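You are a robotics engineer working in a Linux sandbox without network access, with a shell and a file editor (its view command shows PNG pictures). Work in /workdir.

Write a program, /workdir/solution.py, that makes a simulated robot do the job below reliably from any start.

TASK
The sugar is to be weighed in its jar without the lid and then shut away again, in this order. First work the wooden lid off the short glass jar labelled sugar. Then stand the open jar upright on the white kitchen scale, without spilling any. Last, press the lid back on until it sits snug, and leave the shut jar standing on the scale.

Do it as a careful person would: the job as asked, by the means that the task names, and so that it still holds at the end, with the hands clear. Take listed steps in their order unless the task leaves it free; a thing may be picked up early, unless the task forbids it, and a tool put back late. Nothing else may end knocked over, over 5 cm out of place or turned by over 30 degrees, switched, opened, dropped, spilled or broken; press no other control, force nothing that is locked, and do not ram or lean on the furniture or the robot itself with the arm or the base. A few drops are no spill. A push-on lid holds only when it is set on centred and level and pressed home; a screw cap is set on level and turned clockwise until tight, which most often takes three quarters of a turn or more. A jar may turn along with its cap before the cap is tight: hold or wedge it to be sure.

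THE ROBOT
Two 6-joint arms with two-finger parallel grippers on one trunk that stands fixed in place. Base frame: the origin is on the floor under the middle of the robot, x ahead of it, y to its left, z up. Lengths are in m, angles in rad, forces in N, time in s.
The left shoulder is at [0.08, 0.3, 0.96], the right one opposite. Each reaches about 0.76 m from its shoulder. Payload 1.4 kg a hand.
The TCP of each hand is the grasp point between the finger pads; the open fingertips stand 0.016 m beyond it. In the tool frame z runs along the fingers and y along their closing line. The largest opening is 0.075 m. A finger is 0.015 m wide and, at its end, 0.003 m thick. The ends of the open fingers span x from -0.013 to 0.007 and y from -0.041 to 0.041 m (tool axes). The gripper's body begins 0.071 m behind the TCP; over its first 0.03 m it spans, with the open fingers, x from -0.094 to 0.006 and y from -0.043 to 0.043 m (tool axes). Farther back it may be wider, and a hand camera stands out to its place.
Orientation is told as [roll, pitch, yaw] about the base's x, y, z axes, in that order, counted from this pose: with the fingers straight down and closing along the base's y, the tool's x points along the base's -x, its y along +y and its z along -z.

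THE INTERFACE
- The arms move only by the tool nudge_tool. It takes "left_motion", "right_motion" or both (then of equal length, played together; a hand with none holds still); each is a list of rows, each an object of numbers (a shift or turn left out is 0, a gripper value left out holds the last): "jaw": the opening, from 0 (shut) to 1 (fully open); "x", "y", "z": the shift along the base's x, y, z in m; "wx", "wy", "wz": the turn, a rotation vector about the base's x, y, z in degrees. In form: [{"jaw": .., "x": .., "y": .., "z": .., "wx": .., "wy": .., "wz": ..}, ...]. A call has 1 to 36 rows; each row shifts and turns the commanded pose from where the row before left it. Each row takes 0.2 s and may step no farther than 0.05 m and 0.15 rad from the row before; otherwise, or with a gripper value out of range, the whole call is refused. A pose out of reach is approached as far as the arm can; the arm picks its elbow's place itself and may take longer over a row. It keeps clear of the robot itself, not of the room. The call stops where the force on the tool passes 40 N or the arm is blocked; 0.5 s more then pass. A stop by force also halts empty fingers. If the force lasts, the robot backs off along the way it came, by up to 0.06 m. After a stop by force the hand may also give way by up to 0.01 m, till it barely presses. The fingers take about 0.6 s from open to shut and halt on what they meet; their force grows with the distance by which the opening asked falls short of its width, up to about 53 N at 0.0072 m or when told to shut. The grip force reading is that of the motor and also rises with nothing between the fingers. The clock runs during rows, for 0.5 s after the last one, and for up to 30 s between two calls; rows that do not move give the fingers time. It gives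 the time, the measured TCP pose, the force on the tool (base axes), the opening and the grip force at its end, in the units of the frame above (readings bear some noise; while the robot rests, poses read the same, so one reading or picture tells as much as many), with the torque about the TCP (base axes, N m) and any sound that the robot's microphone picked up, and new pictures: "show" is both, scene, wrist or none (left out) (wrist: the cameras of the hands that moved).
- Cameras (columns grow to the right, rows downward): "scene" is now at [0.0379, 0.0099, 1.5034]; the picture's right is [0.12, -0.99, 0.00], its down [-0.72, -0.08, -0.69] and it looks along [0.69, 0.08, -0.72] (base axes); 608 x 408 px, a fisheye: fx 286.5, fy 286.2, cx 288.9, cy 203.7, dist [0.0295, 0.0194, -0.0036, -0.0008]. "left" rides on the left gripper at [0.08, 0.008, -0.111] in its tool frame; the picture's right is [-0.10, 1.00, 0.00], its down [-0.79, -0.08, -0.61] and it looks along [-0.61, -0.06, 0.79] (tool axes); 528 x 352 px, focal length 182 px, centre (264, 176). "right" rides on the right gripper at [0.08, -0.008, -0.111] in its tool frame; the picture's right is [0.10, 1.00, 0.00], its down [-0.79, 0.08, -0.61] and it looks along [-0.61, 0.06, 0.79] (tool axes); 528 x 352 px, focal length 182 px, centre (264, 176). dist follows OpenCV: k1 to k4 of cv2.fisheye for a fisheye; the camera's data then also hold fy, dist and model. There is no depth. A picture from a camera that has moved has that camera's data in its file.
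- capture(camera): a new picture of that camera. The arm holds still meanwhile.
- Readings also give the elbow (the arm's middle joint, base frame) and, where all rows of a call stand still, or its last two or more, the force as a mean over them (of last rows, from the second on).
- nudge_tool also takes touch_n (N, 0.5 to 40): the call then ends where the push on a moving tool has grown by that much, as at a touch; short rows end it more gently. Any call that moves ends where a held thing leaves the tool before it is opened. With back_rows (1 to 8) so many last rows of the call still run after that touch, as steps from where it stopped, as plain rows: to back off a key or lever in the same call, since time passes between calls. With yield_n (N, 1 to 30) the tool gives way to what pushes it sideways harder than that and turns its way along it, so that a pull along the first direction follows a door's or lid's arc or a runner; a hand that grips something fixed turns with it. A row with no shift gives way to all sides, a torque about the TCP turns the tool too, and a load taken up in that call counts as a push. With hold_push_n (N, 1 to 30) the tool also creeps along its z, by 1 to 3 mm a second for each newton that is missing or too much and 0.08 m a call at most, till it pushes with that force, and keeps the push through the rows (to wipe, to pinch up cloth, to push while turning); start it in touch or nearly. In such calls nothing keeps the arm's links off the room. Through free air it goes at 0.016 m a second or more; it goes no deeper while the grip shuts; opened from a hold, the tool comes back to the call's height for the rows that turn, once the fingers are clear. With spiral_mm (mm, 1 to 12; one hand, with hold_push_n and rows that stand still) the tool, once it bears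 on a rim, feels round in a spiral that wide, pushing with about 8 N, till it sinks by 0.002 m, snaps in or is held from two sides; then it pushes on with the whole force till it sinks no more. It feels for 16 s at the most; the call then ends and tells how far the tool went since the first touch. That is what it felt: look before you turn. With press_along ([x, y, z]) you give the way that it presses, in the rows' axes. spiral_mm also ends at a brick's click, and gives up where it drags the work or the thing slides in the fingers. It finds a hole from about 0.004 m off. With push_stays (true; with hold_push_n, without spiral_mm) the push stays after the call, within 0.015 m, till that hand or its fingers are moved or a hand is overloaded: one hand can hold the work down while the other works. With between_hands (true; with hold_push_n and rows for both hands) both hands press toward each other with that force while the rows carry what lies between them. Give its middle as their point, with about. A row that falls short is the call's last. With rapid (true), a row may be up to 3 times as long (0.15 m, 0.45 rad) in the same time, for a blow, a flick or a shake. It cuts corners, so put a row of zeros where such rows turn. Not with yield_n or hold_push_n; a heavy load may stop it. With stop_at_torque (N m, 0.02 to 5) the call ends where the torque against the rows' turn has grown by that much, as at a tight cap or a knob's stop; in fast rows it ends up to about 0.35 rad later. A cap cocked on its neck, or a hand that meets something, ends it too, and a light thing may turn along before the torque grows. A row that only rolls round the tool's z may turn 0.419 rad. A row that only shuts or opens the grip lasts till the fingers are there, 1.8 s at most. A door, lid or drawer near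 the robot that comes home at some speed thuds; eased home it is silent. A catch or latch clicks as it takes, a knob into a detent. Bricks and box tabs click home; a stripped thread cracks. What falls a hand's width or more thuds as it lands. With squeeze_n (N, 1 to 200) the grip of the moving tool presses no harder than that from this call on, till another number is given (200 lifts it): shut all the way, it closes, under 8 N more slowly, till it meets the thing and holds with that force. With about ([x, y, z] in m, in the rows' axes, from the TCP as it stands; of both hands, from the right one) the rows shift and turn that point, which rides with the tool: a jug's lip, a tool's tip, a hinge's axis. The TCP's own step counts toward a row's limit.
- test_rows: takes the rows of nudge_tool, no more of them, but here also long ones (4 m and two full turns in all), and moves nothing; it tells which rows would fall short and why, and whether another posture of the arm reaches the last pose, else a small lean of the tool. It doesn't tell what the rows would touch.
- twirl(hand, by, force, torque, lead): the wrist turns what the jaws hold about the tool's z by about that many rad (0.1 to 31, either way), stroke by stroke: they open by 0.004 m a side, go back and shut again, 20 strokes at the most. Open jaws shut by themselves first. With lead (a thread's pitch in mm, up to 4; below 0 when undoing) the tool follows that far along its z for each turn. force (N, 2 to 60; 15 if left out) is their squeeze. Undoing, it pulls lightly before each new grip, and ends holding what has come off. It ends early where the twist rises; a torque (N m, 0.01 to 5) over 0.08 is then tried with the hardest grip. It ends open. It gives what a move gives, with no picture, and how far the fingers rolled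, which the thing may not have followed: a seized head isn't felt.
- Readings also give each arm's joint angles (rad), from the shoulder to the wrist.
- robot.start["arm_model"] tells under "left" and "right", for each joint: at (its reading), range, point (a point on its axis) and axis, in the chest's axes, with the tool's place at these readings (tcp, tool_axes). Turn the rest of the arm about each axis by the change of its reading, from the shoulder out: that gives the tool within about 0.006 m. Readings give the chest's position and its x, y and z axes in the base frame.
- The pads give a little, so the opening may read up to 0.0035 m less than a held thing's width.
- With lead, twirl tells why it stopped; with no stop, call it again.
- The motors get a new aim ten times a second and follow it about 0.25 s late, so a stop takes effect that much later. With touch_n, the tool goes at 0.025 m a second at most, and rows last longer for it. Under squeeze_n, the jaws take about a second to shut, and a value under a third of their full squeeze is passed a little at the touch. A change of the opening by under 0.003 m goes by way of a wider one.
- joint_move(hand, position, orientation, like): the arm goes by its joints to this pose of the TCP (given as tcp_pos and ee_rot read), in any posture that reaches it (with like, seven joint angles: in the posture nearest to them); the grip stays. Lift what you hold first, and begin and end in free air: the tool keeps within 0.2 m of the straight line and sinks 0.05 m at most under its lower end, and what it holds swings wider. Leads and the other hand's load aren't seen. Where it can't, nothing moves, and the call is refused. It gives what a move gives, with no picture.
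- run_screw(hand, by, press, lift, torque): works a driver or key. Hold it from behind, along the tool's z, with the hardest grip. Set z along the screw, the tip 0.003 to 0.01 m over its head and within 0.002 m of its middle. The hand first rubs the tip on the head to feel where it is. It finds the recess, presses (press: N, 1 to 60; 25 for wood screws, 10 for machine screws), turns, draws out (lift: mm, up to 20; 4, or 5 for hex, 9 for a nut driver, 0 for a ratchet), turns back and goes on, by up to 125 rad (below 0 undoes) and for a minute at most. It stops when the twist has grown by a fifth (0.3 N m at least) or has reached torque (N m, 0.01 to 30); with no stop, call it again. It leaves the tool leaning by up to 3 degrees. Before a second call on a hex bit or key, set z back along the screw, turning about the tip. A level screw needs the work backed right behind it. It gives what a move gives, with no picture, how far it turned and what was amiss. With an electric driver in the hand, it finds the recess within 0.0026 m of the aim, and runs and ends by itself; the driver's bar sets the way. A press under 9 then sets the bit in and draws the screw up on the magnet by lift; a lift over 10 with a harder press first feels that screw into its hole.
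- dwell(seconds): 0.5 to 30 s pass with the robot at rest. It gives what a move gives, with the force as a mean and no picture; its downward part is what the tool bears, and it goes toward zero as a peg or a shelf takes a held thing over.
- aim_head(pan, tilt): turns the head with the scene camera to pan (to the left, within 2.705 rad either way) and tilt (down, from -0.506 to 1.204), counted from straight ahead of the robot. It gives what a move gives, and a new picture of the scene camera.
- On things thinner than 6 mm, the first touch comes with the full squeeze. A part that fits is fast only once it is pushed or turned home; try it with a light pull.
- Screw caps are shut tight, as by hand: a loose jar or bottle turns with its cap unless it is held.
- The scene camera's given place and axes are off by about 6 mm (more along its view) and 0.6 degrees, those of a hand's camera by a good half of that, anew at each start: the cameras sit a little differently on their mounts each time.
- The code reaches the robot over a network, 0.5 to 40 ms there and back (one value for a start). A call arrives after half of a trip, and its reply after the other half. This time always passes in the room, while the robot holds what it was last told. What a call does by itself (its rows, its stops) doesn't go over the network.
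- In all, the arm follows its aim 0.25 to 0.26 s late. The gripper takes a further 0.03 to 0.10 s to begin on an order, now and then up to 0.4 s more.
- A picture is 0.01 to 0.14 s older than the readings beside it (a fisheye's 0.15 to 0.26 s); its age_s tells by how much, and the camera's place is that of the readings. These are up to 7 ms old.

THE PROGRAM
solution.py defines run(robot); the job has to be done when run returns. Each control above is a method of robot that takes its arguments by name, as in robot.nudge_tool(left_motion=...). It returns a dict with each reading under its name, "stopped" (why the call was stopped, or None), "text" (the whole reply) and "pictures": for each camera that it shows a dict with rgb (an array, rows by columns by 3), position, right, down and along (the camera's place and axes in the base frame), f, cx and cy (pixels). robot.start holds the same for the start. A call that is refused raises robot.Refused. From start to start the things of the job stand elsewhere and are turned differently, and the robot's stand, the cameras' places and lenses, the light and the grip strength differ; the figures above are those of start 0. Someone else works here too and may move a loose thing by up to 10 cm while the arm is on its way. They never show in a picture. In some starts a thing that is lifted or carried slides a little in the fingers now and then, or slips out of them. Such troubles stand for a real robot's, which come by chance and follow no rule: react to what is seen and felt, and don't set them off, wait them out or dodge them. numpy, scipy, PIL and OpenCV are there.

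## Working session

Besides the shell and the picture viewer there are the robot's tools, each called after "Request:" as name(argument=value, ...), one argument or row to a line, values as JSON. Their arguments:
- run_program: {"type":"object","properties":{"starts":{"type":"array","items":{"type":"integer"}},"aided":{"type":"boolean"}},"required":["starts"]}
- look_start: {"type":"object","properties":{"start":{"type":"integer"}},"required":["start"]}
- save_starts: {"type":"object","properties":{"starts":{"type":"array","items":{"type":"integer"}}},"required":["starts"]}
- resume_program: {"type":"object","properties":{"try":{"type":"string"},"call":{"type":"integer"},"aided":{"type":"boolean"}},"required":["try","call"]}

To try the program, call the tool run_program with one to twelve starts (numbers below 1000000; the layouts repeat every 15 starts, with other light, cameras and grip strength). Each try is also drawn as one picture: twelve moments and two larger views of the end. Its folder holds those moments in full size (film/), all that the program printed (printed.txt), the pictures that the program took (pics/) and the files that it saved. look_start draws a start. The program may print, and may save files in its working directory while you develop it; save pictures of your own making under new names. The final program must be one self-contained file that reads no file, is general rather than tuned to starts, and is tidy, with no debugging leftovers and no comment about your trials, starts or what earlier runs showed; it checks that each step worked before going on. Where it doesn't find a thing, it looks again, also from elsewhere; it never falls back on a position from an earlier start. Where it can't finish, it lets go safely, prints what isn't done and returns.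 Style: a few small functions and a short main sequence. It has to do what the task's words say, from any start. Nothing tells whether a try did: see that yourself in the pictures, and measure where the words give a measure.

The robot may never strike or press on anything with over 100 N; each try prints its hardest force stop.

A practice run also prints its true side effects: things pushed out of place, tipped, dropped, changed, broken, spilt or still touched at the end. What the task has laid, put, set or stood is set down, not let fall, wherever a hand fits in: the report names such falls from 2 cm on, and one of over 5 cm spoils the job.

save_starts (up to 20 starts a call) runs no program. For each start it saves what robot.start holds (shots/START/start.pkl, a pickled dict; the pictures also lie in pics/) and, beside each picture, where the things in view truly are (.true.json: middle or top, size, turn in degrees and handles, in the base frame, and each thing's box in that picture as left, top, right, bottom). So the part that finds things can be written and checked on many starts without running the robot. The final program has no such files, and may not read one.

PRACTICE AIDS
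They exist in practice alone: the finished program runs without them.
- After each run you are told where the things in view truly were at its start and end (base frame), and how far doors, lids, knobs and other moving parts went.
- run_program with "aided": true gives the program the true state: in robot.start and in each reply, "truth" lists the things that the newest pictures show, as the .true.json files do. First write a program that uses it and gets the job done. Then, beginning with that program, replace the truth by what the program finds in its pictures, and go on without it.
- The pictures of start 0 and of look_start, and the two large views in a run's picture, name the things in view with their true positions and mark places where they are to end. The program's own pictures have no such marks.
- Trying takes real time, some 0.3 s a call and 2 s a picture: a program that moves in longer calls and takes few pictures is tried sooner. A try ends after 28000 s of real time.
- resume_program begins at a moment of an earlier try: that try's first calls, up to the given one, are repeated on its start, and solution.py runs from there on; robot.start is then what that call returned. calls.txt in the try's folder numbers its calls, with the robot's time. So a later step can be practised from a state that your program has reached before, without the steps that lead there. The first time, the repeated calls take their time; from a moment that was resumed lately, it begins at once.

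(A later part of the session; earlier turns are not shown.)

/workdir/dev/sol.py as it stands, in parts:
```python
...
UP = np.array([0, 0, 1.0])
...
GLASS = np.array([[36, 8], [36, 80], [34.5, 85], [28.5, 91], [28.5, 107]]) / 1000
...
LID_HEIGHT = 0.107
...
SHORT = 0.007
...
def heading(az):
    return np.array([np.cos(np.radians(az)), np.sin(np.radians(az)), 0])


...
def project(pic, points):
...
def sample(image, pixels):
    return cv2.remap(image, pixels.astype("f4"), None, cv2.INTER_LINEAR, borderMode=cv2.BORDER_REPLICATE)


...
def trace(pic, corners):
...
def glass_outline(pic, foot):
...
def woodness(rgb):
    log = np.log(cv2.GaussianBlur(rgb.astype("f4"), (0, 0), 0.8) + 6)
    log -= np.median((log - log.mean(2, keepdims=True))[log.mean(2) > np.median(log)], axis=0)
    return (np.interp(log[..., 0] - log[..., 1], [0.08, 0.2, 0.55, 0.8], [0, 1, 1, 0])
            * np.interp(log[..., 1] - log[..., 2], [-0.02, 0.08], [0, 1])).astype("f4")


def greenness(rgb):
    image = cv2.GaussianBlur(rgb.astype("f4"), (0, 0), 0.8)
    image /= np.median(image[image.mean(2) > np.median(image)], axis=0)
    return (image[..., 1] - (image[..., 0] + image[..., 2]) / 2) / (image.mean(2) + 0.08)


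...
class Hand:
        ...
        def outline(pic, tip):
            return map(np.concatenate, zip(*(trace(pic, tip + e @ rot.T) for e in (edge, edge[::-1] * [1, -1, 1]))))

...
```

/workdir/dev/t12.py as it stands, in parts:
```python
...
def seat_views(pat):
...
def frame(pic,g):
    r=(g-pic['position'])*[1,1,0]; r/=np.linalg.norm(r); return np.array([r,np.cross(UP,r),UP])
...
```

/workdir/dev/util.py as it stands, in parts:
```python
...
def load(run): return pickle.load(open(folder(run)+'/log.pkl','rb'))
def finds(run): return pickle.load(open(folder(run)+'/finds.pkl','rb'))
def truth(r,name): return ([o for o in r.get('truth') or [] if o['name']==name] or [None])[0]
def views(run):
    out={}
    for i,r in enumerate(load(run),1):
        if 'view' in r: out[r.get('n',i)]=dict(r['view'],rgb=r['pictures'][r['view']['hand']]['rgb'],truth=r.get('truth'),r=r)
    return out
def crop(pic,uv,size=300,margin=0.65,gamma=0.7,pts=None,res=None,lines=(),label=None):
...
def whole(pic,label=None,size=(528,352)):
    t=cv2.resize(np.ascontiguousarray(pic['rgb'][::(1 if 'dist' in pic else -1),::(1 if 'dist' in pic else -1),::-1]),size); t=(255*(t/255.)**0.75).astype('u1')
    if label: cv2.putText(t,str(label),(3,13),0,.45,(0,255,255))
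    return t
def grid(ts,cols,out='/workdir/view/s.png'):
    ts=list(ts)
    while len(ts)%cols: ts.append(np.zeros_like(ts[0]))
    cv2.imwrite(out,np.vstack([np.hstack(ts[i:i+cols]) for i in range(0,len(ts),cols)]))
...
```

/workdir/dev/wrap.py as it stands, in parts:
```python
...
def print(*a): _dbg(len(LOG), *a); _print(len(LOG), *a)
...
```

```bash
cd /workdir/dev; cat > t15.py <<'E'
from util import *
ts=[]
for run,n in (('022_start21',56),('022_start22',147),('022_start22',148),('022_start24',123),('022_start24',124),('022_start19',116)):
    V=views(run); v=V[n]; t=v['rgb'].copy()
    for f in finds(run):
        if f[1]==n and f[0].startswith('find'):
            for p in project(v,(lid_outline if f[0]=='find_lid' else glass_outline)(v,f[3][0])[0])[::2]: cv2.circle(t,tuple(p.round().astype(int)),0,(0,255,0))
    ts.append(whole(dict(v,rgb=t),f'{run} {n}',(660,440)))
grid(ts,2)
E
python t15.py
```

```text
(no output)
```

View /workdir/view/s.png

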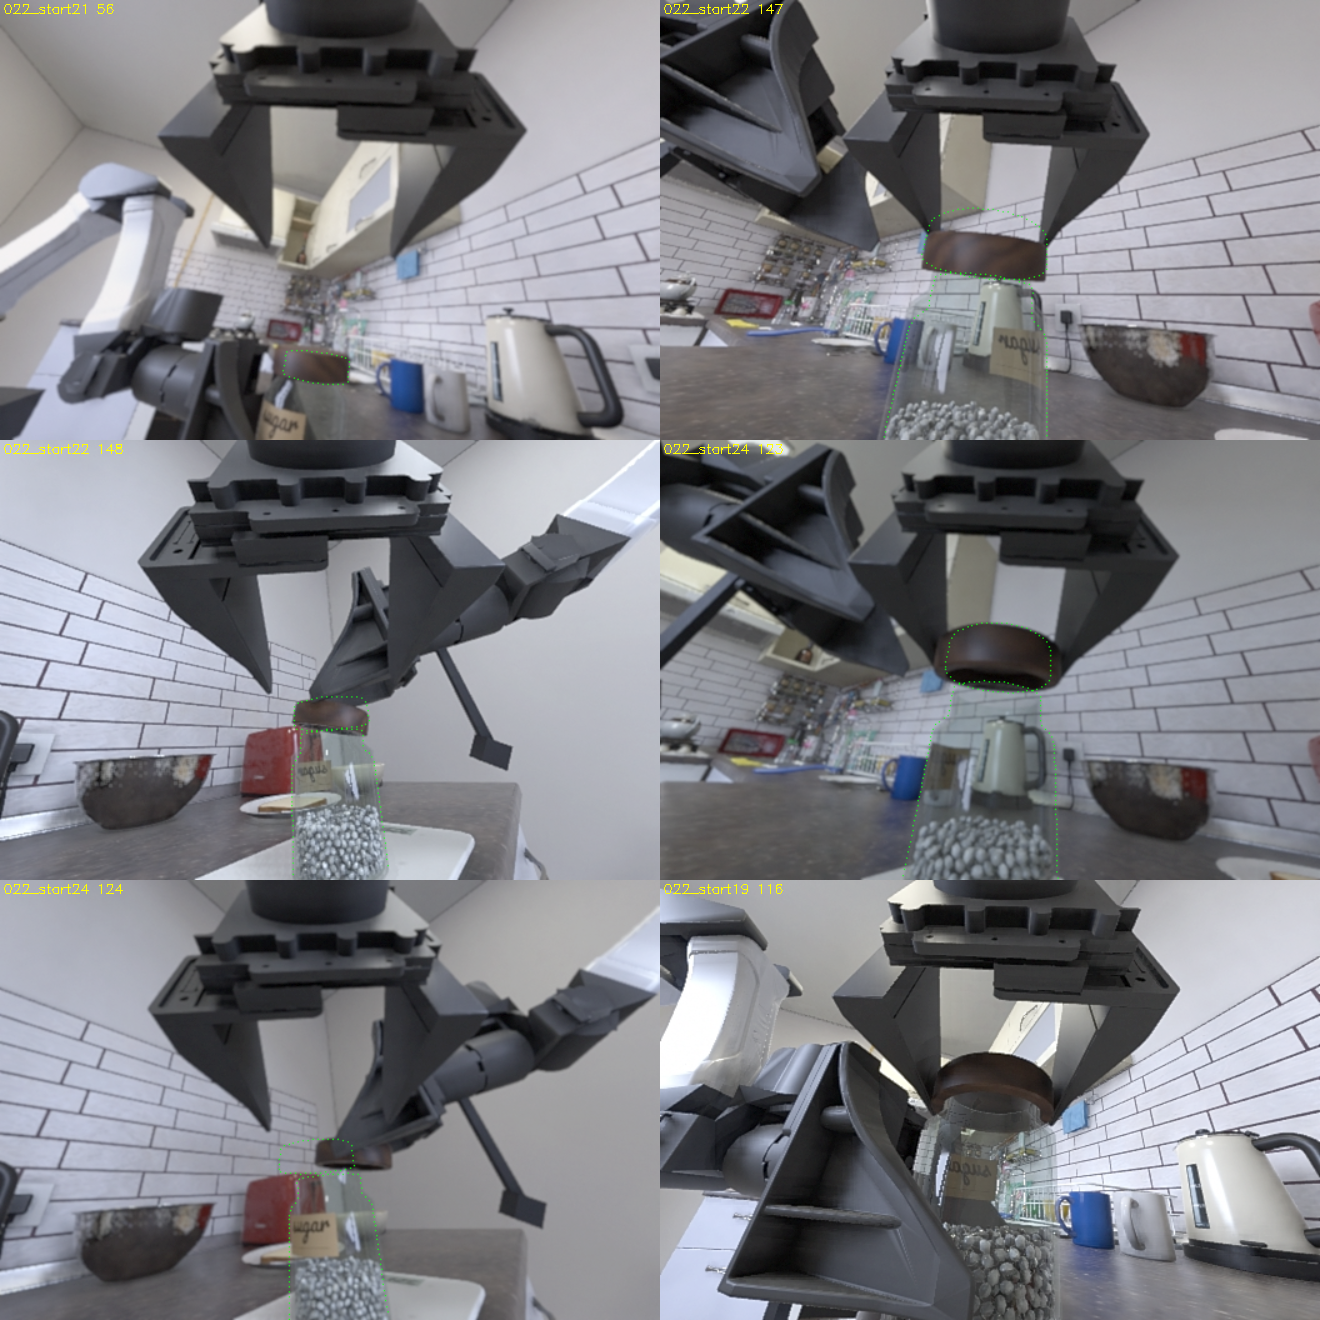

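```bash
cd /workdir/dev; cat > t16.py <<'E'
from util import *
ts=[]
def chroma(rgb):
    im=cv2.GaussianBlur(rgb.astype('f4'),(0,0),0.8)
    im/=np.median(im[im.mean(2)>np.median(im)],axis=0)
    return (im[...,0]-im[...,1])/(im.mean(2)+0.05)
for run,n in (('022_start21',56),('022_start22',147),('022_start24',123),('022_start24',124),('021_start14',158),('022_start19',111),('021_start3',126),('021_start13',124)):
    v=views(run)[n]; L=np.array(truth(v,'sugar jar lid')['centre'])
    B=np.array([L+z*UP+0.05*heading(a) for z in (-.03,0.03) for a in range(0,360,30)]); uv=project(v,B)
    w=woodness(v['rgb']); c=chroma(v['rgb'])
    for im in (v['rgb'],np.dstack([w*255]*3).astype('u1'),np.dstack([np.clip(c*500+40,0,255)]*3).astype('u1')):
        ts.append(crop(dict(v,rgb=im),uv,260,margin=0.55,gamma=0.7 if im is v['rgb'] else 1,label=f'{run} {n}'))
grid(ts,6)
E
python t16.py
```

```text
(no output)
```

View /workdir/view/s.png

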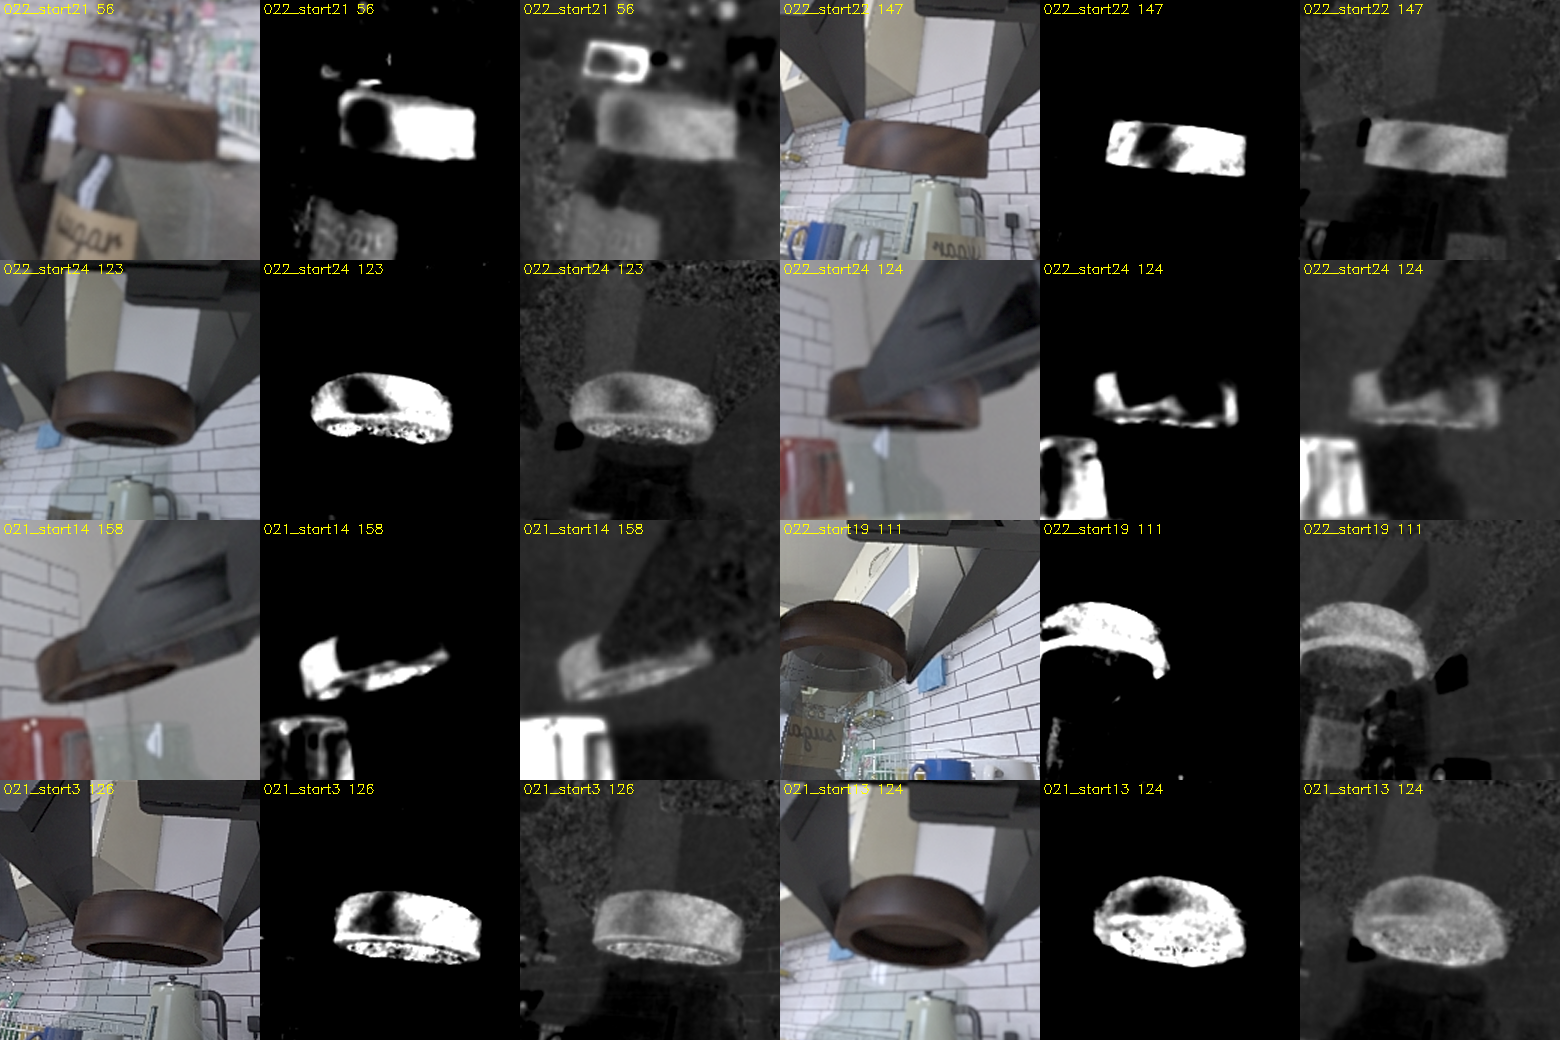

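```bash
cd /workdir/dev; cat > t17.py <<'E'
from util import *
ts=[]
def chroma(rgb):
    im=cv2.GaussianBlur(rgb.astype('f4'),(0,0),0.8)
    im/=np.median(im[im.mean(2)>np.median(im)],axis=0)
    return (im[...,0]-im[...,1])/(im.mean(2)+0.05)
for run,n in (('022_start22',147),('022_start24',123),('021_start5',139),('021_start13',124),('022_start24',124),('020_start6',125),('021_start0',84),('022_start16',145)):
    v=views(run)[n]; L=[f for f in finds(run) if f[1]==n and f[0]=='find_glass'][0][3][0]
    B=np.array([L+z*UP+0.036*heading(a) for z in (0.01,0.11) for a in range(0,360,30)]); uv=project(v,B)
    w=greenness(v['rgb']); c=chroma(v['rgb'])
    for im in (v['rgb'],np.dstack([np.clip(w*1200+90,0,255)]*3).astype('u1'),np.dstack([np.clip(-c*1200+90,0,255)]*3).astype('u1')):
        ts.append(crop(dict(v,rgb=im),uv,280,margin=0.55,gamma=0.7 if im is v['rgb'] else 1,label=f'{run} {n}'))
grid(ts,6)
E
python t17.py
```

```text
(no output)
```

View /workdir/view/s.png

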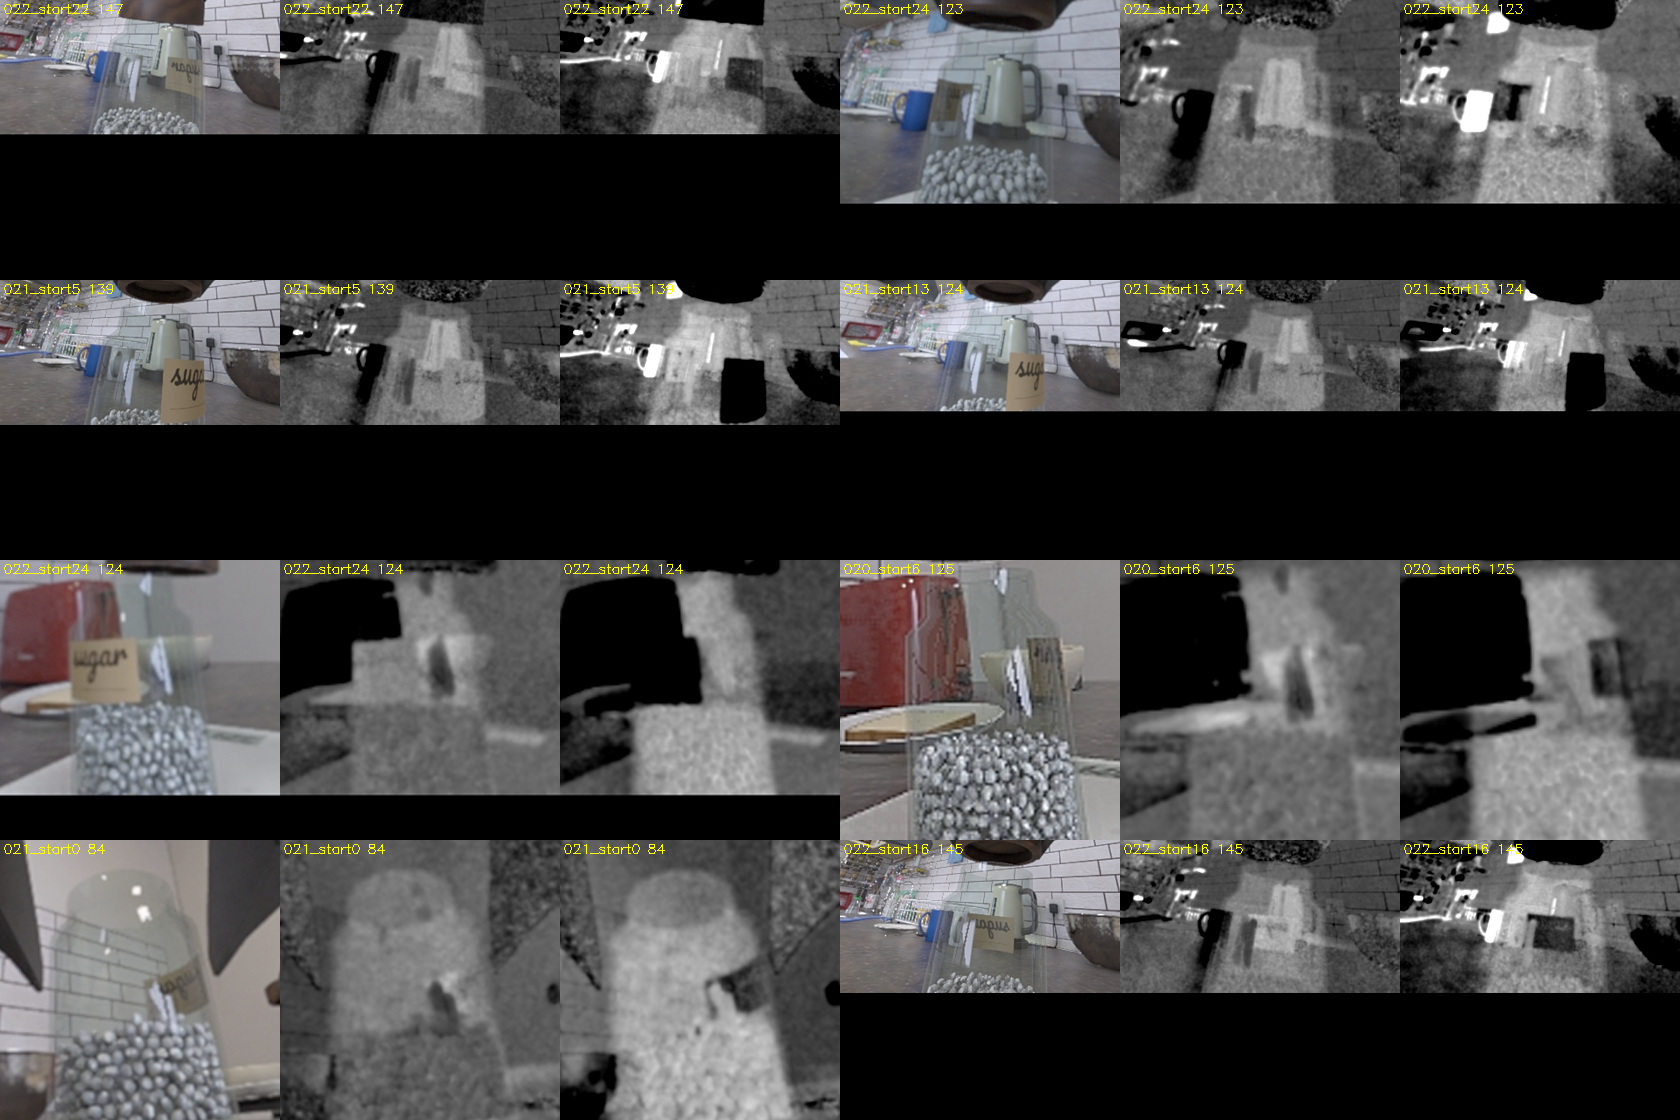

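```bash
cd /workdir/dev; cat > nf.py <<'E'
from util import *
import sol
LIDP=np.array([[34.7,97],[35.5,98],[35.5,115.5],[34,117]])/1000
GLASSP=GLASS.copy()
MOUTH=0.097
def redness(rgb,blur=0.8):
    image=cv2.GaussianBlur(rgb.astype('f4'),(0,0),blur)
    image/=np.median(image[image.mean(2)>np.median(image)],axis=0)
    return (image[...,0]-image[...,1])/(image.mean(2)+0.05)
RING=np.array([heading(a) for a in np.arange(0,360,7.5)])
def lid_out(pic,pose):
    pts=np.concatenate([r*RING+(z-MOUTH)*UP for r,z in LIDP])
    pts=pose[:3]+MOUTH*UP+Rot.from_rotvec(pose[3:]).apply(pts)
    hull=cv2.convexHull(project(pic,pts).astype('f4'),returnPoints=False)[:,0]
    return trace(pic,pts[np.r_[hull,hull[0]]])
def glass_out(pic,pose):
    sol.GLASS=GLASSP
    return glass_outline(pic,pose[:3])
def nfit(pic,outline,pose,image,reaches,free,sg=3):
    for reach in reaches:
        points,normals=outline(pic,pose)
        pixels=project(pic,points)
        seen=((pixels>3)&(pixels<np.array(image.shape[1::-1])-4)).all(1)
        if seen.sum()<20: return pose,0
        points,normals,pixels=points[seen],normals[seen],pixels[seen]
        across=np.arange(-reach-3,reach+3.01,0.25)
        rise=gaussian_filter1d(sample(image,pixels[:,None]+across[:,None]*normals[:,None]),sg,axis=1,order=1)
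        rise=np.maximum(rise,0) if rise.ndim==2 else np.linalg.norm(rise,axis=2)
        rise*=np.exp(-0.25*(across/reach)**2)*(np.abs(across)<=reach)
        miss=offset=across[rise.argmax(1)]
        strength=np.minimum(rise.max(1)/(np.percentile(rise.max(1),60)+1e-9),1)
        arms=points-pose[:3]-MOUTH*UP
        slope=np.stack([((project(pic,points+1e-4*(e[:3]+np.cross(e[3:],arms)))-pixels)*normals).sum(1)/1e-4 for e in free],1)
        for slack in (reach,reach/2,reach/3,max(reach/4,0.5)):
            weighted=slope.T*strength/(1+(miss/slack)**2)
            shift=np.linalg.solve(weighted@slope+1e3*np.eye(len(free)),weighted@offset)
            miss=offset-slope@shift
        pose=pose+shift@free
    nfit.last=(points,pixels,normals,miss,strength)
    return pose,np.mean((np.abs(miss)<0.8)&(strength>0.2))
def view_axes(pic,guess):
    ray=guess[:3]+MOUTH*UP-pic['position']; step=2*(ray@pic['along'])/pic['f']
    ray/=np.linalg.norm(ray); side=np.cross(UP,ray)/np.hypot(*ray[:2])
    return side,np.cross(ray,side),ray,step
def nseek(pic,outline,guess,spans,image,k,tilts=(0,),axis=np.zeros(3),d=2):
    side,up,ray,step=view_axes(pic,guess)
    grid=lambda s,st: np.arange(-(s//st),s//st+1)*st
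    shifts=np.array([a*side+b*ray for a in grid(spans[0],step) for b in grid(spans[2],2*step)])[:,None]
    found=[]
    for tilt in tilts:
      for rise in grid(spans[1],step):
        pose=guess+np.r_[rise*up,tilt*axis]
        points,normals=outline(pic,pose)
        few=np.linspace(0,len(points)-1,60).astype(int)
        pixels=project(pic,points[few]+shifts); n=normals[few]
        score=np.tanh((sample(image,pixels-d*n)-sample(image,pixels+d*n))/k).mean(1)
        found.append((score.max(),pose+np.r_[shifts[score.argmax(),0],0,0,0]))
    return max(found,key=lambda f:f[0])
T3=np.eye(6)[:3]
E
cat > t18.py <<'E'
from nf import *
from t12 import seat_views,frame
import os
if not os.path.exists('seat2.pkl'): pickle.dump(seat_views('02[012]*'),open('seat2.pkl','wb'))
D=pickle.load(open('seat2.pkl','rb'))
ts=[];R=[]
for d in D:
    v=d['pic']
    if v['hand']!='right': continue
    red=redness(v['rgb']); y=v['rot'][:,1]
    g0=np.r_[v['tcp']+SHORT*heading(35)-LID_HEIGHT*UP,0,0,0]
    sc,p=nseek(v,lid_out,g0,(0.004,0.026,0.02),red,0.1,np.radians(np.arange(-20,21,4)),y)
    free=np.r_[T3,[np.r_[0,0,0,y*10]]]
    p1,s1=nfit(v,lid_out,p,-red,(3,2,2),free)
    p2,s2=nfit(v,lid_out,p1,np.sqrt(v['rgb'].astype('f4')),(1.5,1.5,1),free)
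    rel=lambda p:v['rot'].T@(p[:3]+LID_HEIGHT*UP-v['tcp'])*1e3
    print(d['run'],d['n'],'true tilt',d['tilt'],'%.2f'%sc,rel(p1),'%.1f %.2f'%(np.degrees(p1[3:]@y),s1),rel(p2),'%.1f %.2f'%(np.degrees(p2[3:]@y),s2))
    R.append((d['run'],d['n'],p1,p2))
    if (d['run'],d['n']) in [('021_start1',142),('021_start13',124),('021_start3',126),('021_start5',162),('022_start22',147),('022_start24',123)]:
        for p in (p1,p2):
            uv=project(v,lid_out(v,p)[0]); ts.append(crop(v,uv,400,0.58,0.55,pts=uv))
grid(ts,4); pickle.dump(R,open('lids.pkl','wb'))
E
time python t18.py
```

```text
020_start6 124 true tilt 0 0.70 [-2.3  1.6  9.8] -2.0 0.67 [1.  0.7 6.1] -0.8 0.88
020_start6 135 true tilt 0 0.69 [-0.7  0.9  7.9] -2.8 0.75 [1.  0.4 5.7] -1.1 0.87
020_start6 153 true tilt 17 0.73 [-0.7  0.7  5. ] 13.7 0.70 [1.2 0.3 2.3] 15.7 0.83
020_start6 160 true tilt 17 0.75 [-0.6  1.2  4.9] 13.6 0.75 [1.2 0.7 2.2] 15.7 0.84
020_start6 166 true tilt 17 0.76 [0.1 0.9 4.7] 12.8 0.75 [1.8 0.4 2.2] 15.2 0.90
020_start6 189 true tilt 4 0.86 [-0.8  1.   6.5] -0.3 0.79 [1.5 0.8 3.9] 1.6 0.87
020_start6 195 true tilt 3 0.87 [-1.5  1.4  7.3] -0.0 0.83 [1.3 0.9 4.1] 1.3 0.85
020_start6 204 true tilt 3 0.81 [-0.2  1.6  5.1] -1.9 0.60 [1.3 0.9 3.9] 1.7 0.85
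020_start6 231 true tilt 3 0.80 [-0.7  1.   5.8] -0.8 0.64 [1.1 0.6 3.8] 2.1 0.84
020_start6 238 true tilt 3 0.83 [-1.8  1.   7.1] -0.3 0.72 [0.8 0.5 4.1] 1.7 0.85
020_start6 244 true tilt 3 0.81 [-1.3  1.1  6.5] -0.6 0.71 [1.2 0.5 3.9] 1.9 0.83
020_start8 118 true tilt 0 0.87 [-6.2  1.8  8.5] -1.3 0.80 [-2.3  1.1  3.8] -1.5 0.84
020_start8 124 true tilt 1 0.81 [-2.5  1.5  4.9] -3.3 0.75 [-1.7  1.3  3.8] -1.8 0.83
020_start8 130 true tilt 1 0.81 [-5.5  1.9  7.7] -1.4 0.75 [-2.   1.1  3.5] -1.4 0.87
021_start1 139 true tilt 0 0.80 [4.1 1.4 7.9] -3.7 0.60 [6.2 1.1 5.5] -1.8 0.83
021_start1 142 true tilt 0 0.89 [3.9 1.3 9.3] -1.4 0.90 [6.6 0.8 5.8] -0.8 0.89
021_start1 146 true tilt 1 0.89 [4.4 1.5 8.7] -1.0 0.94 [6.6 1.1 5.7] -0.2 0.90
021_start10 118 true tilt 1 0.88 [-0.2  0.8  8.1] -3.6 0.79 [2.4 0.5 5. ] -2.3 0.88
021_start10 129 true tilt 1 0.88 [-0.1  0.6  7.8] -3.5 0.85 [2.3 0.5 4.9] -2.1 0.87
021_start12 118 true tilt 0 0.87 [-2.4  0.7  7.2] -3.1 0.73 [-1.1  0.4  5.9] -0.9 0.88
021_start12 122 true tilt 0 0.77 [-3.   0.5  8.1] -1.0 0.72 [-0.8  0.2  5.3] -0.8 0.88
021_start13 124 true tilt 0 0.83 [-2.8  1.3  6.7] -3.7 0.77 [-0.7  1.1  4.2] -2.1 0.83
021_start14 118 true tilt 0 0.75 [-1.3  0.7  8.3] -2.2 0.70 [0.7 0.7 6.1] -0.4 0.91
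021_start14 124 true tilt 0 0.78 [-1.8  0.8  8. ] -3.9 0.61 [0.4 0.7 5.6] -2.1 0.81
021_start14 130 true tilt 1 0.86 [-2.1  1.2  9.2] -1.5 0.85 [0.4 0.8 6.2] -0.4 0.91
021_start14 157 true tilt 9 0.86 [-2.3  1.1  5.6] 8.1 0.83 [-0.5  1.   3.3] 8.9 0.87
021_start14 161 true tilt 9 0.76 [-2.6  1.3  6.6] 7.8 0.76 [-0.4  0.9  3.7] 8.0 0.84
021_start14 165 true tilt 8 0.84 [-2.1  0.6  5.8] 6.3 0.83 [-0.6  0.6  3.8] 7.9 0.85
021_start2 141 true tilt 1 0.86 [-1.   0.4  6.8] -2.9 0.77 [0.9 0.7 4.6] -0.9 0.86
021_start2 148 true tilt 0 0.87 [-1.1  0.4  7. ] -3.5 0.78 [0.9 0.4 5. ] -1.2 0.88
021_start3 123 true tilt 5 0.89 [5.9 0.9 8.5] -7.3 0.88 [7.4 0.3 6.5] -5.9 0.94
021_start3 126 true tilt 5 0.85 [5.3 0.9 8.6] -7.3 0.77 [7.3 0.4 6.2] -5.6 0.93
021_start3 131 true tilt 6 0.86 [5.3 0.5 8.9] -7.9 0.77 [7.6 0.  6.4] -6.0 0.91
021_start5 123 true tilt 0 0.75 [-1.5  0.6  8.7] -1.5 0.74 [0.2 0.7 6.4] -0.7 0.88
021_start5 134 true tilt 1 0.88 [-0.7  0.8  6.8] -4.2 0.74 [0.4 0.7 5.9] -1.7 0.85
021_start5 139 true tilt 0 0.88 [-1.3  0.5  8.2] -2.8 0.82 [0.2 0.6 6.3] -1.4 0.85
021_start5 162 true tilt 7 0.89 [-1.2  0.5  7. ] 4.3 0.85 [0.1 0.6 5.4] 6.1 0.85
021_start5 167 true tilt 7 0.88 [-1.8  0.7  7.5] 5.6 0.83 [-0.1  0.7  5.3] 6.5 0.86
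021_start5 187 true tilt 5 0.79 [-2.2  0.8  8.7] 4.0 0.77 [0.4 0.7 5.3] 4.0 0.88
021_start5 193 true tilt 4 0.88 [-1.5  0.6  7.1] 1.8 0.80 [0.1 0.7 5.2] 3.1 0.86
021_start5 198 true tilt 4 0.89 [-1.7  0.3  7.5] 2.0 0.84 [0.1 0.5 5.3] 3.5 0.86
021_start9 118 true tilt 0 0.86 [-2.6  1.5  9.1] -3.1 0.83 [-0.4  1.3  6.7] -0.8 0.88
021_start9 128 true tilt 0 0.70 [-2.7  1.5  9.9] -1.1 0.70 [-0.6  1.2  7.1] 0.0 0.84
021_start9 136 true tilt 0 0.86 [-2.5  1.5  9. ] -3.2 0.79 [-0.3  1.4  6.7] -0.8 0.87
022_start15 122 true tilt 0 0.88 [-2.1  0.6  8. ] -1.3 0.75 [0.4 0.1 5.1] -0.6 0.86
022_start15 130 true tilt 0 0.86 [-2.   0.3  7.1] -2.7 0.73 [0.1 0.1 5. ] -0.7 0.90
022_start15 137 true tilt 1 0.89 [-2.2  0.3  7.7] -0.6 0.78 [ 0.4 -0.2  4.6] -0.2 0.90
022_start16 138 true tilt 0 0.74 [-1.5  0.5  8.7] -0.3 0.77 [0.3 0.3 6.2] 0.1 0.88
022_start16 145 true tilt 0 0.85 [-1.4  0.2  8.2] -2.7 0.71 [0.4 0.3 6.2] -1.0 0.86
022_start16 151 true tilt 1 0.89 [-1.6  0.5  8.3] -2.3 0.88 [0.7 0.4 5.6] -1.4 0.83
022_start17 119 true tilt 0 0.79 [-0.6  0.4  7.7] -5.5 0.55 [0.5 0.7 6.4] -3.7 0.70
022_start17 124 true tilt 0 0.86 [-1.6  1.2  9.7] -2.1 0.85 [1.1 0.8 6.2] -1.4 0.85
022_start17 134 true tilt 0 0.87 [-2.   1.4 10.7] -1.9 0.80 [1.  0.8 6.8] -1.4 0.87
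022_start20 131 true tilt 1 0.83 [-4.6  1.6  7. ] -3.3 0.69 [-3.2  0.6  5.3] -1.6 0.85
022_start20 137 true tilt 0 0.65 [-4.2  1.1  6.7] -2.9 0.60 [-3.4  0.2  5.8] -0.9 0.87
022_start20 143 true tilt 0 0.79 [-2.4  0.8  4.1] -6.3 0.54 [-2.9  0.7  5.3] -1.7 0.83
022_start22 147 true tilt 13 0.94 [14.   1.8 16.5] -13.6 0.87 [16.7  0.6 11.8] -13.6 0.98
022_start22 152 true tilt 13 0.94 [15.   1.7 15.8] -12.8 0.78 [17.4  0.7 11.9] -12.4 0.96
022_start22 156 true tilt 14 0.93 [14.4  1.8 16.6] -12.6 0.80 [17.   0.6 12.2] -12.5 0.96
022_start23 119 true tilt 0 0.88 [-2.6  1.   8.6] -2.4 0.84 [-0.3  0.7  5.8] -1.5 0.88
022_start23 127 true tilt 0 0.87 [-2.1  0.9  8. ] -3.3 0.73 [0.  0.6 5.7] -1.1 0.87
022_start23 130 true tilt 0 0.86 [-1.9  0.8  7.7] -3.0 0.77 [-0.   0.9  5.6] -1.2 0.87
022_start24 116 true tilt 8 0.74 [-0.   0.8  7.4] -11.5 0.64 [1.8 0.9 5.9] -8.8 0.86
022_start24 123 true tilt 8 0.79 [-0.8  0.9  8.4] -11.0 0.72 [1.9 0.8 5.8] -9.0 0.88
022_start24 132 true tilt 8 0.84 [-0.8  1.1  8.6] -10.9 0.84 [2.1 0.9 5.3] -9.8 0.86
022_start25 121 true tilt 1 0.81 [-4.1  1.3  8.5] -2.6 0.70 [-1.8  0.9  5.5] -1.2 0.78
022_start25 125 true tilt 1 0.71 [-2.1  1.2  5.3] -5.6 0.55 [-1.6  0.8  5.1] -1.9 0.79
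022_start25 130 true tilt 1 0.80 [-3.1  0.9  7.2] -3.7 0.67 [-1.7  0.6  5.5] -1.7 0.80
022_start26 132 true tilt 0 0.88 [-2.7  0.5  9.6] -2.7 0.75 [-1.1  0.4  7.7] -1.0 0.87
022_start26 139 true tilt 0 0.77 [-3.3  0.3 10.8] -1.1 0.75 [-1.3  0.1  8.2] -0.4 0.85
022_start26 147 true tilt 0 0.87 [-3.1  0.4 10.4] -2.1 0.84 [-1.1  0.3  7.8] -1.1 0.88
real	0m31.510s
user	0m27.695s
sys	0m1.653s
```

View /workdir/view/s.png

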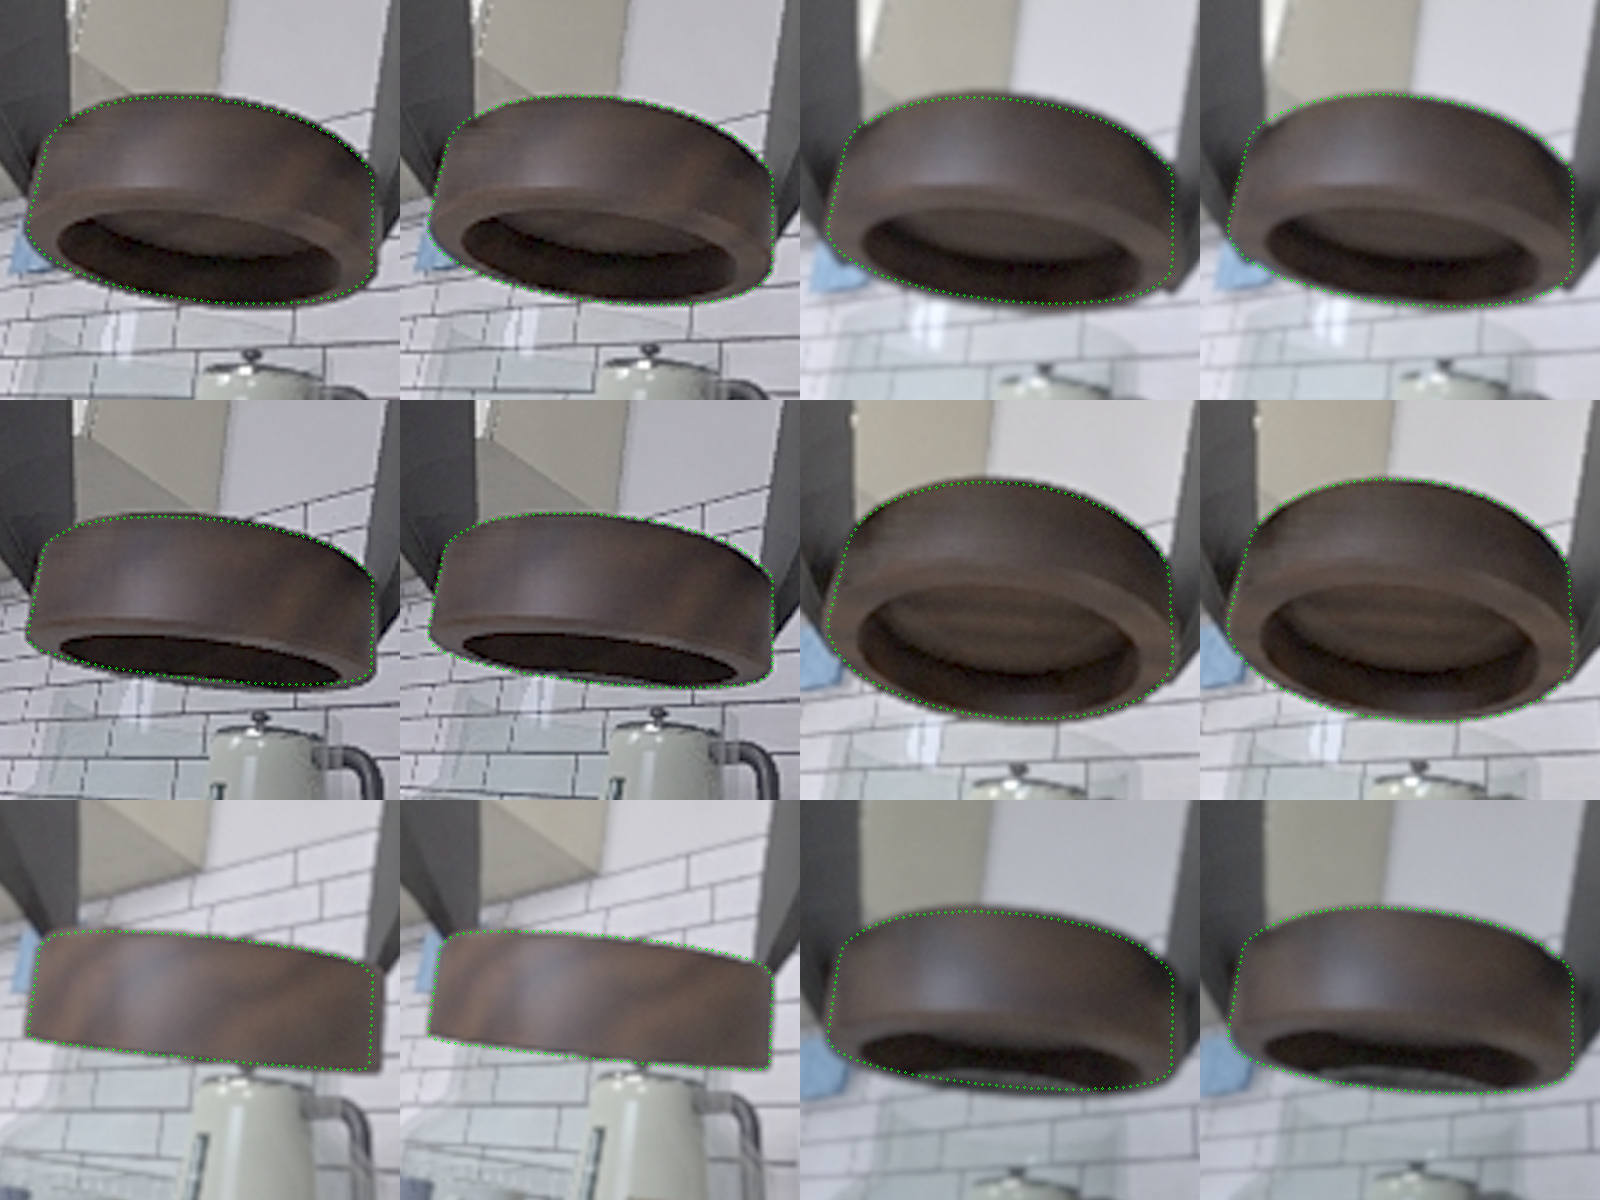

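```bash
cd /workdir/dev; cat > t19.py <<'E'
from nf import *
import nf
from t12 import frame
D=pickle.load(open('seat2.pkl','rb')); LP={(r,n):p2 for r,n,p1,p2 in pickle.load(open('lids.pkl','rb'))}
rng=np.random.default_rng(0)
res={}
for d in D:
    v=d['pic']
    if v['hand']!='right': continue
    p=LP[d['run'],d['n']]; lid=p[:3]+MOUTH*UP+Rot.from_rotvec(p[3:]).apply(0.01*UP)-0.107*UP
    G=lid-(d['L']-d['J']); d['G']=G
    g0=np.r_[G+rng.normal(size=3)*0.003,0,0,0]; F=frame(v,G)
    red=redness(v['rgb']); gr=greenness(v['rgb']); root=np.sqrt(v['rgb'].astype('f4'))
    for name,im in (('green',gr),('red',-red),('both',gr-red)):
        sc,q=nseek(v,glass_out,g0,(0.01,0.01,0.012),im,0.04)
        q1,s=nfit(v,glass_out,q,-im,(3,2,2,1.5),T3)
        res.setdefault(name,[]).append(np.r_[F@(q1[:3]-G)*1e3,sc*10,s*10])
        q2,s=nfit(v,glass_out,q1,root,(1.5,1.5,1),T3)
        res.setdefault(name+'+root',[]).append(np.r_[F@(q2[:3]-G)*1e3,sc*10,s*10])
for k,E in res.items():
    E=np.array(E); print(k,'mean',E.mean(0),'std',E.std(0),'min',E.min(0),'max',E.max(0))
print(np.array(res['red'])[:,0]); print(np.array(res['red+root'])[:,0])
pickle.dump([d for d in D if 'G' in d],open('seatR.pkl','wb'))
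E
time python t19.py
```

```text
green mean [ 2.  -0.7  2.   5.1  7.4] std [3.5 1.1 1.8 0.5 0.7] min [-2.9 -4.1 -8.3  3.6  5. ] max [13.4  2.   5.5  6.1  8.6]
green+root mean [ 2.1 -0.8  1.8  5.1  8.3] std [3.9 1.2 1.9 0.5 0.5] min [-3.1 -4.6 -9.1  3.6  7. ] max [18.7  1.6  5.5  6.1  9.3]
red mean [-0.8  2.1  1.3  4.6  5.9] std [7.1 2.9 3.1 0.8 1. ] min [-15.9  -2.8  -8.5   2.9   3.8] max [15.1  8.8  8.9  6.1  8.4]
red+root mean [-1.   2.1  0.9  4.6  7. ] std [7.5 3.  3.2 0.8 1. ] min [-16.3  -3.1  -9.2   2.9   4.9] max [16.6  9.   8.2  6.1  8.7]
both mean [ 5.  -0.5  2.8  6.3  6.7] std [4.3 2.3 2.4 1.1 0.9] min [-8.2 -4.7 -8.4  3.   4.3] max [15.9  8.8  7.1  8.3  8.8]
both+root mean [ 5.7 -0.7  2.7  6.3  7.7] std [4.2 2.4 2.5 1.1 0.8] min [-5.9 -5.3 -9.1  3.   5.2] max [15.3  8.9  7.3  8.3  9. ]
[  1.5 -10.9   2.4  -9.2 -12.2   5.3   4.2   4.1   2.6   3.2   4.   10.4  12.7  -0.5  -6.7  -4.4  -0.7  -1.5 -15.9  -7.   -6.4  -0.4   1.5   1.3   3.2  -8.9   0.3   1.7  -9.1  -6.9  -4.9  -2.4   2.3  -1.2  -9.4  -8.7
   2.9 -10.3   0.   -1.1  -6.9   2.3   1.5 -10.5  15.1  13.7  11.6 -10.3  -8.9  -9.7   3.4  -5.   -6.1  -1.    5.5  -3.4   1.8 -12.1 -11.9  14.8   5.8   5.8   5.7   4.6   3.5  -2.1  -6.3   2.4   3.6   5.3   7.3]
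[  2.8 -11.7   4.  -10.8 -13.6   5.7   5.9   8.3   6.2   3.8   6.1   8.8  11.3  -0.9  -8.6  -4.6  -1.3  -1.8 -16.3  -7.7  -6.9  -3.   -0.8  -0.8   3.5 -10.4  -0.    1.3  -9.7  -7.1  -5.7  -2.7   2.8  -2.4  -9.9  -9.5
   1.8 -10.    0.8  -0.1  -6.7   4.3   4.1 -11.4  13.9  12.4  10.5 -11.4 -10.2 -10.5   3.2  -5.5  -6.7  -0.7   4.4  -4.6   2.8 -12.5 -12.3  16.6   4.9   5.1   6.9   3.6   3.5  -1.8  -7.4   1.7   3.8   5.7   8.3]
real	0m14.731s
user	0m12.885s
sys	0m0.652s
```

```bash
cd /workdir/dev; cat > t20.py <<'E'
from nf import *
from t12 import frame
D=pickle.load(open('seatR.pkl','rb'))
# rectified strips: plane through jar axis, facing camera; radius scaled to silhouette
def rect(v,G,img):
    eye=v['position']-G; near=np.degrees(np.arctan2(eye[1],eye[0])); dist=np.hypot(*eye[:2])
    r=np.arange(-0.046,0.0461,0.0002); z=np.arange(0.116,0.03,-0.0002)
    ang=np.radians(near)+np.arccos(np.abs(r)/dist)*np.sign(r)
    P=G+np.abs(r)[None,:,None]*np.stack([np.cos(ang),np.sin(ang),0*ang],1)[None]+z[:,None,None]*UP
    return cv2.remap(img,project(v,P).astype('f4'),None,cv2.INTER_CUBIC)
acc=[];ts=[]
for i,d in enumerate(D):
    if d['tilt']>2: continue
    v=d['pic']; im=v['rgb'].astype('f4'); im/=np.median(im[im.mean(2)>np.median(im)],axis=0)
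    R=rect(v,d['G'],im); acc.append(R)
A=np.array(acc); M=A.mean(0)
gr=lambda I:(I[...,1]-(I[...,0]+I[...,2])/2)/(I.mean(-1)+0.08)
def mark(t):
    t=np.clip(t,0,255).astype('u1'); 
    if t.ndim==2: t=np.dstack([t]*3)
    t=np.ascontiguousarray(t)
    for r,z in GLASS:
        for s in(-1,1): cv2.circle(t,(int((s*r+.046)/.0002),int((.116-z)/.0002)),2,(0,0,255),-1)
    return t
ts=[mark(M[...,::-1]*220),mark(np.median(gr(A),0)*1800+80),mark(np.median(np.abs(np.gradient(A.mean(-1),axis=2)),0)*25000)]
ts+=[mark(A[i][...,::-1]*220) for i in (0,6,12,20,28,36)]
grid(ts,3)
E
time python t20.py
```

```text
real	0m6.342s
user	0m3.638s
sys	0m2.289s
```

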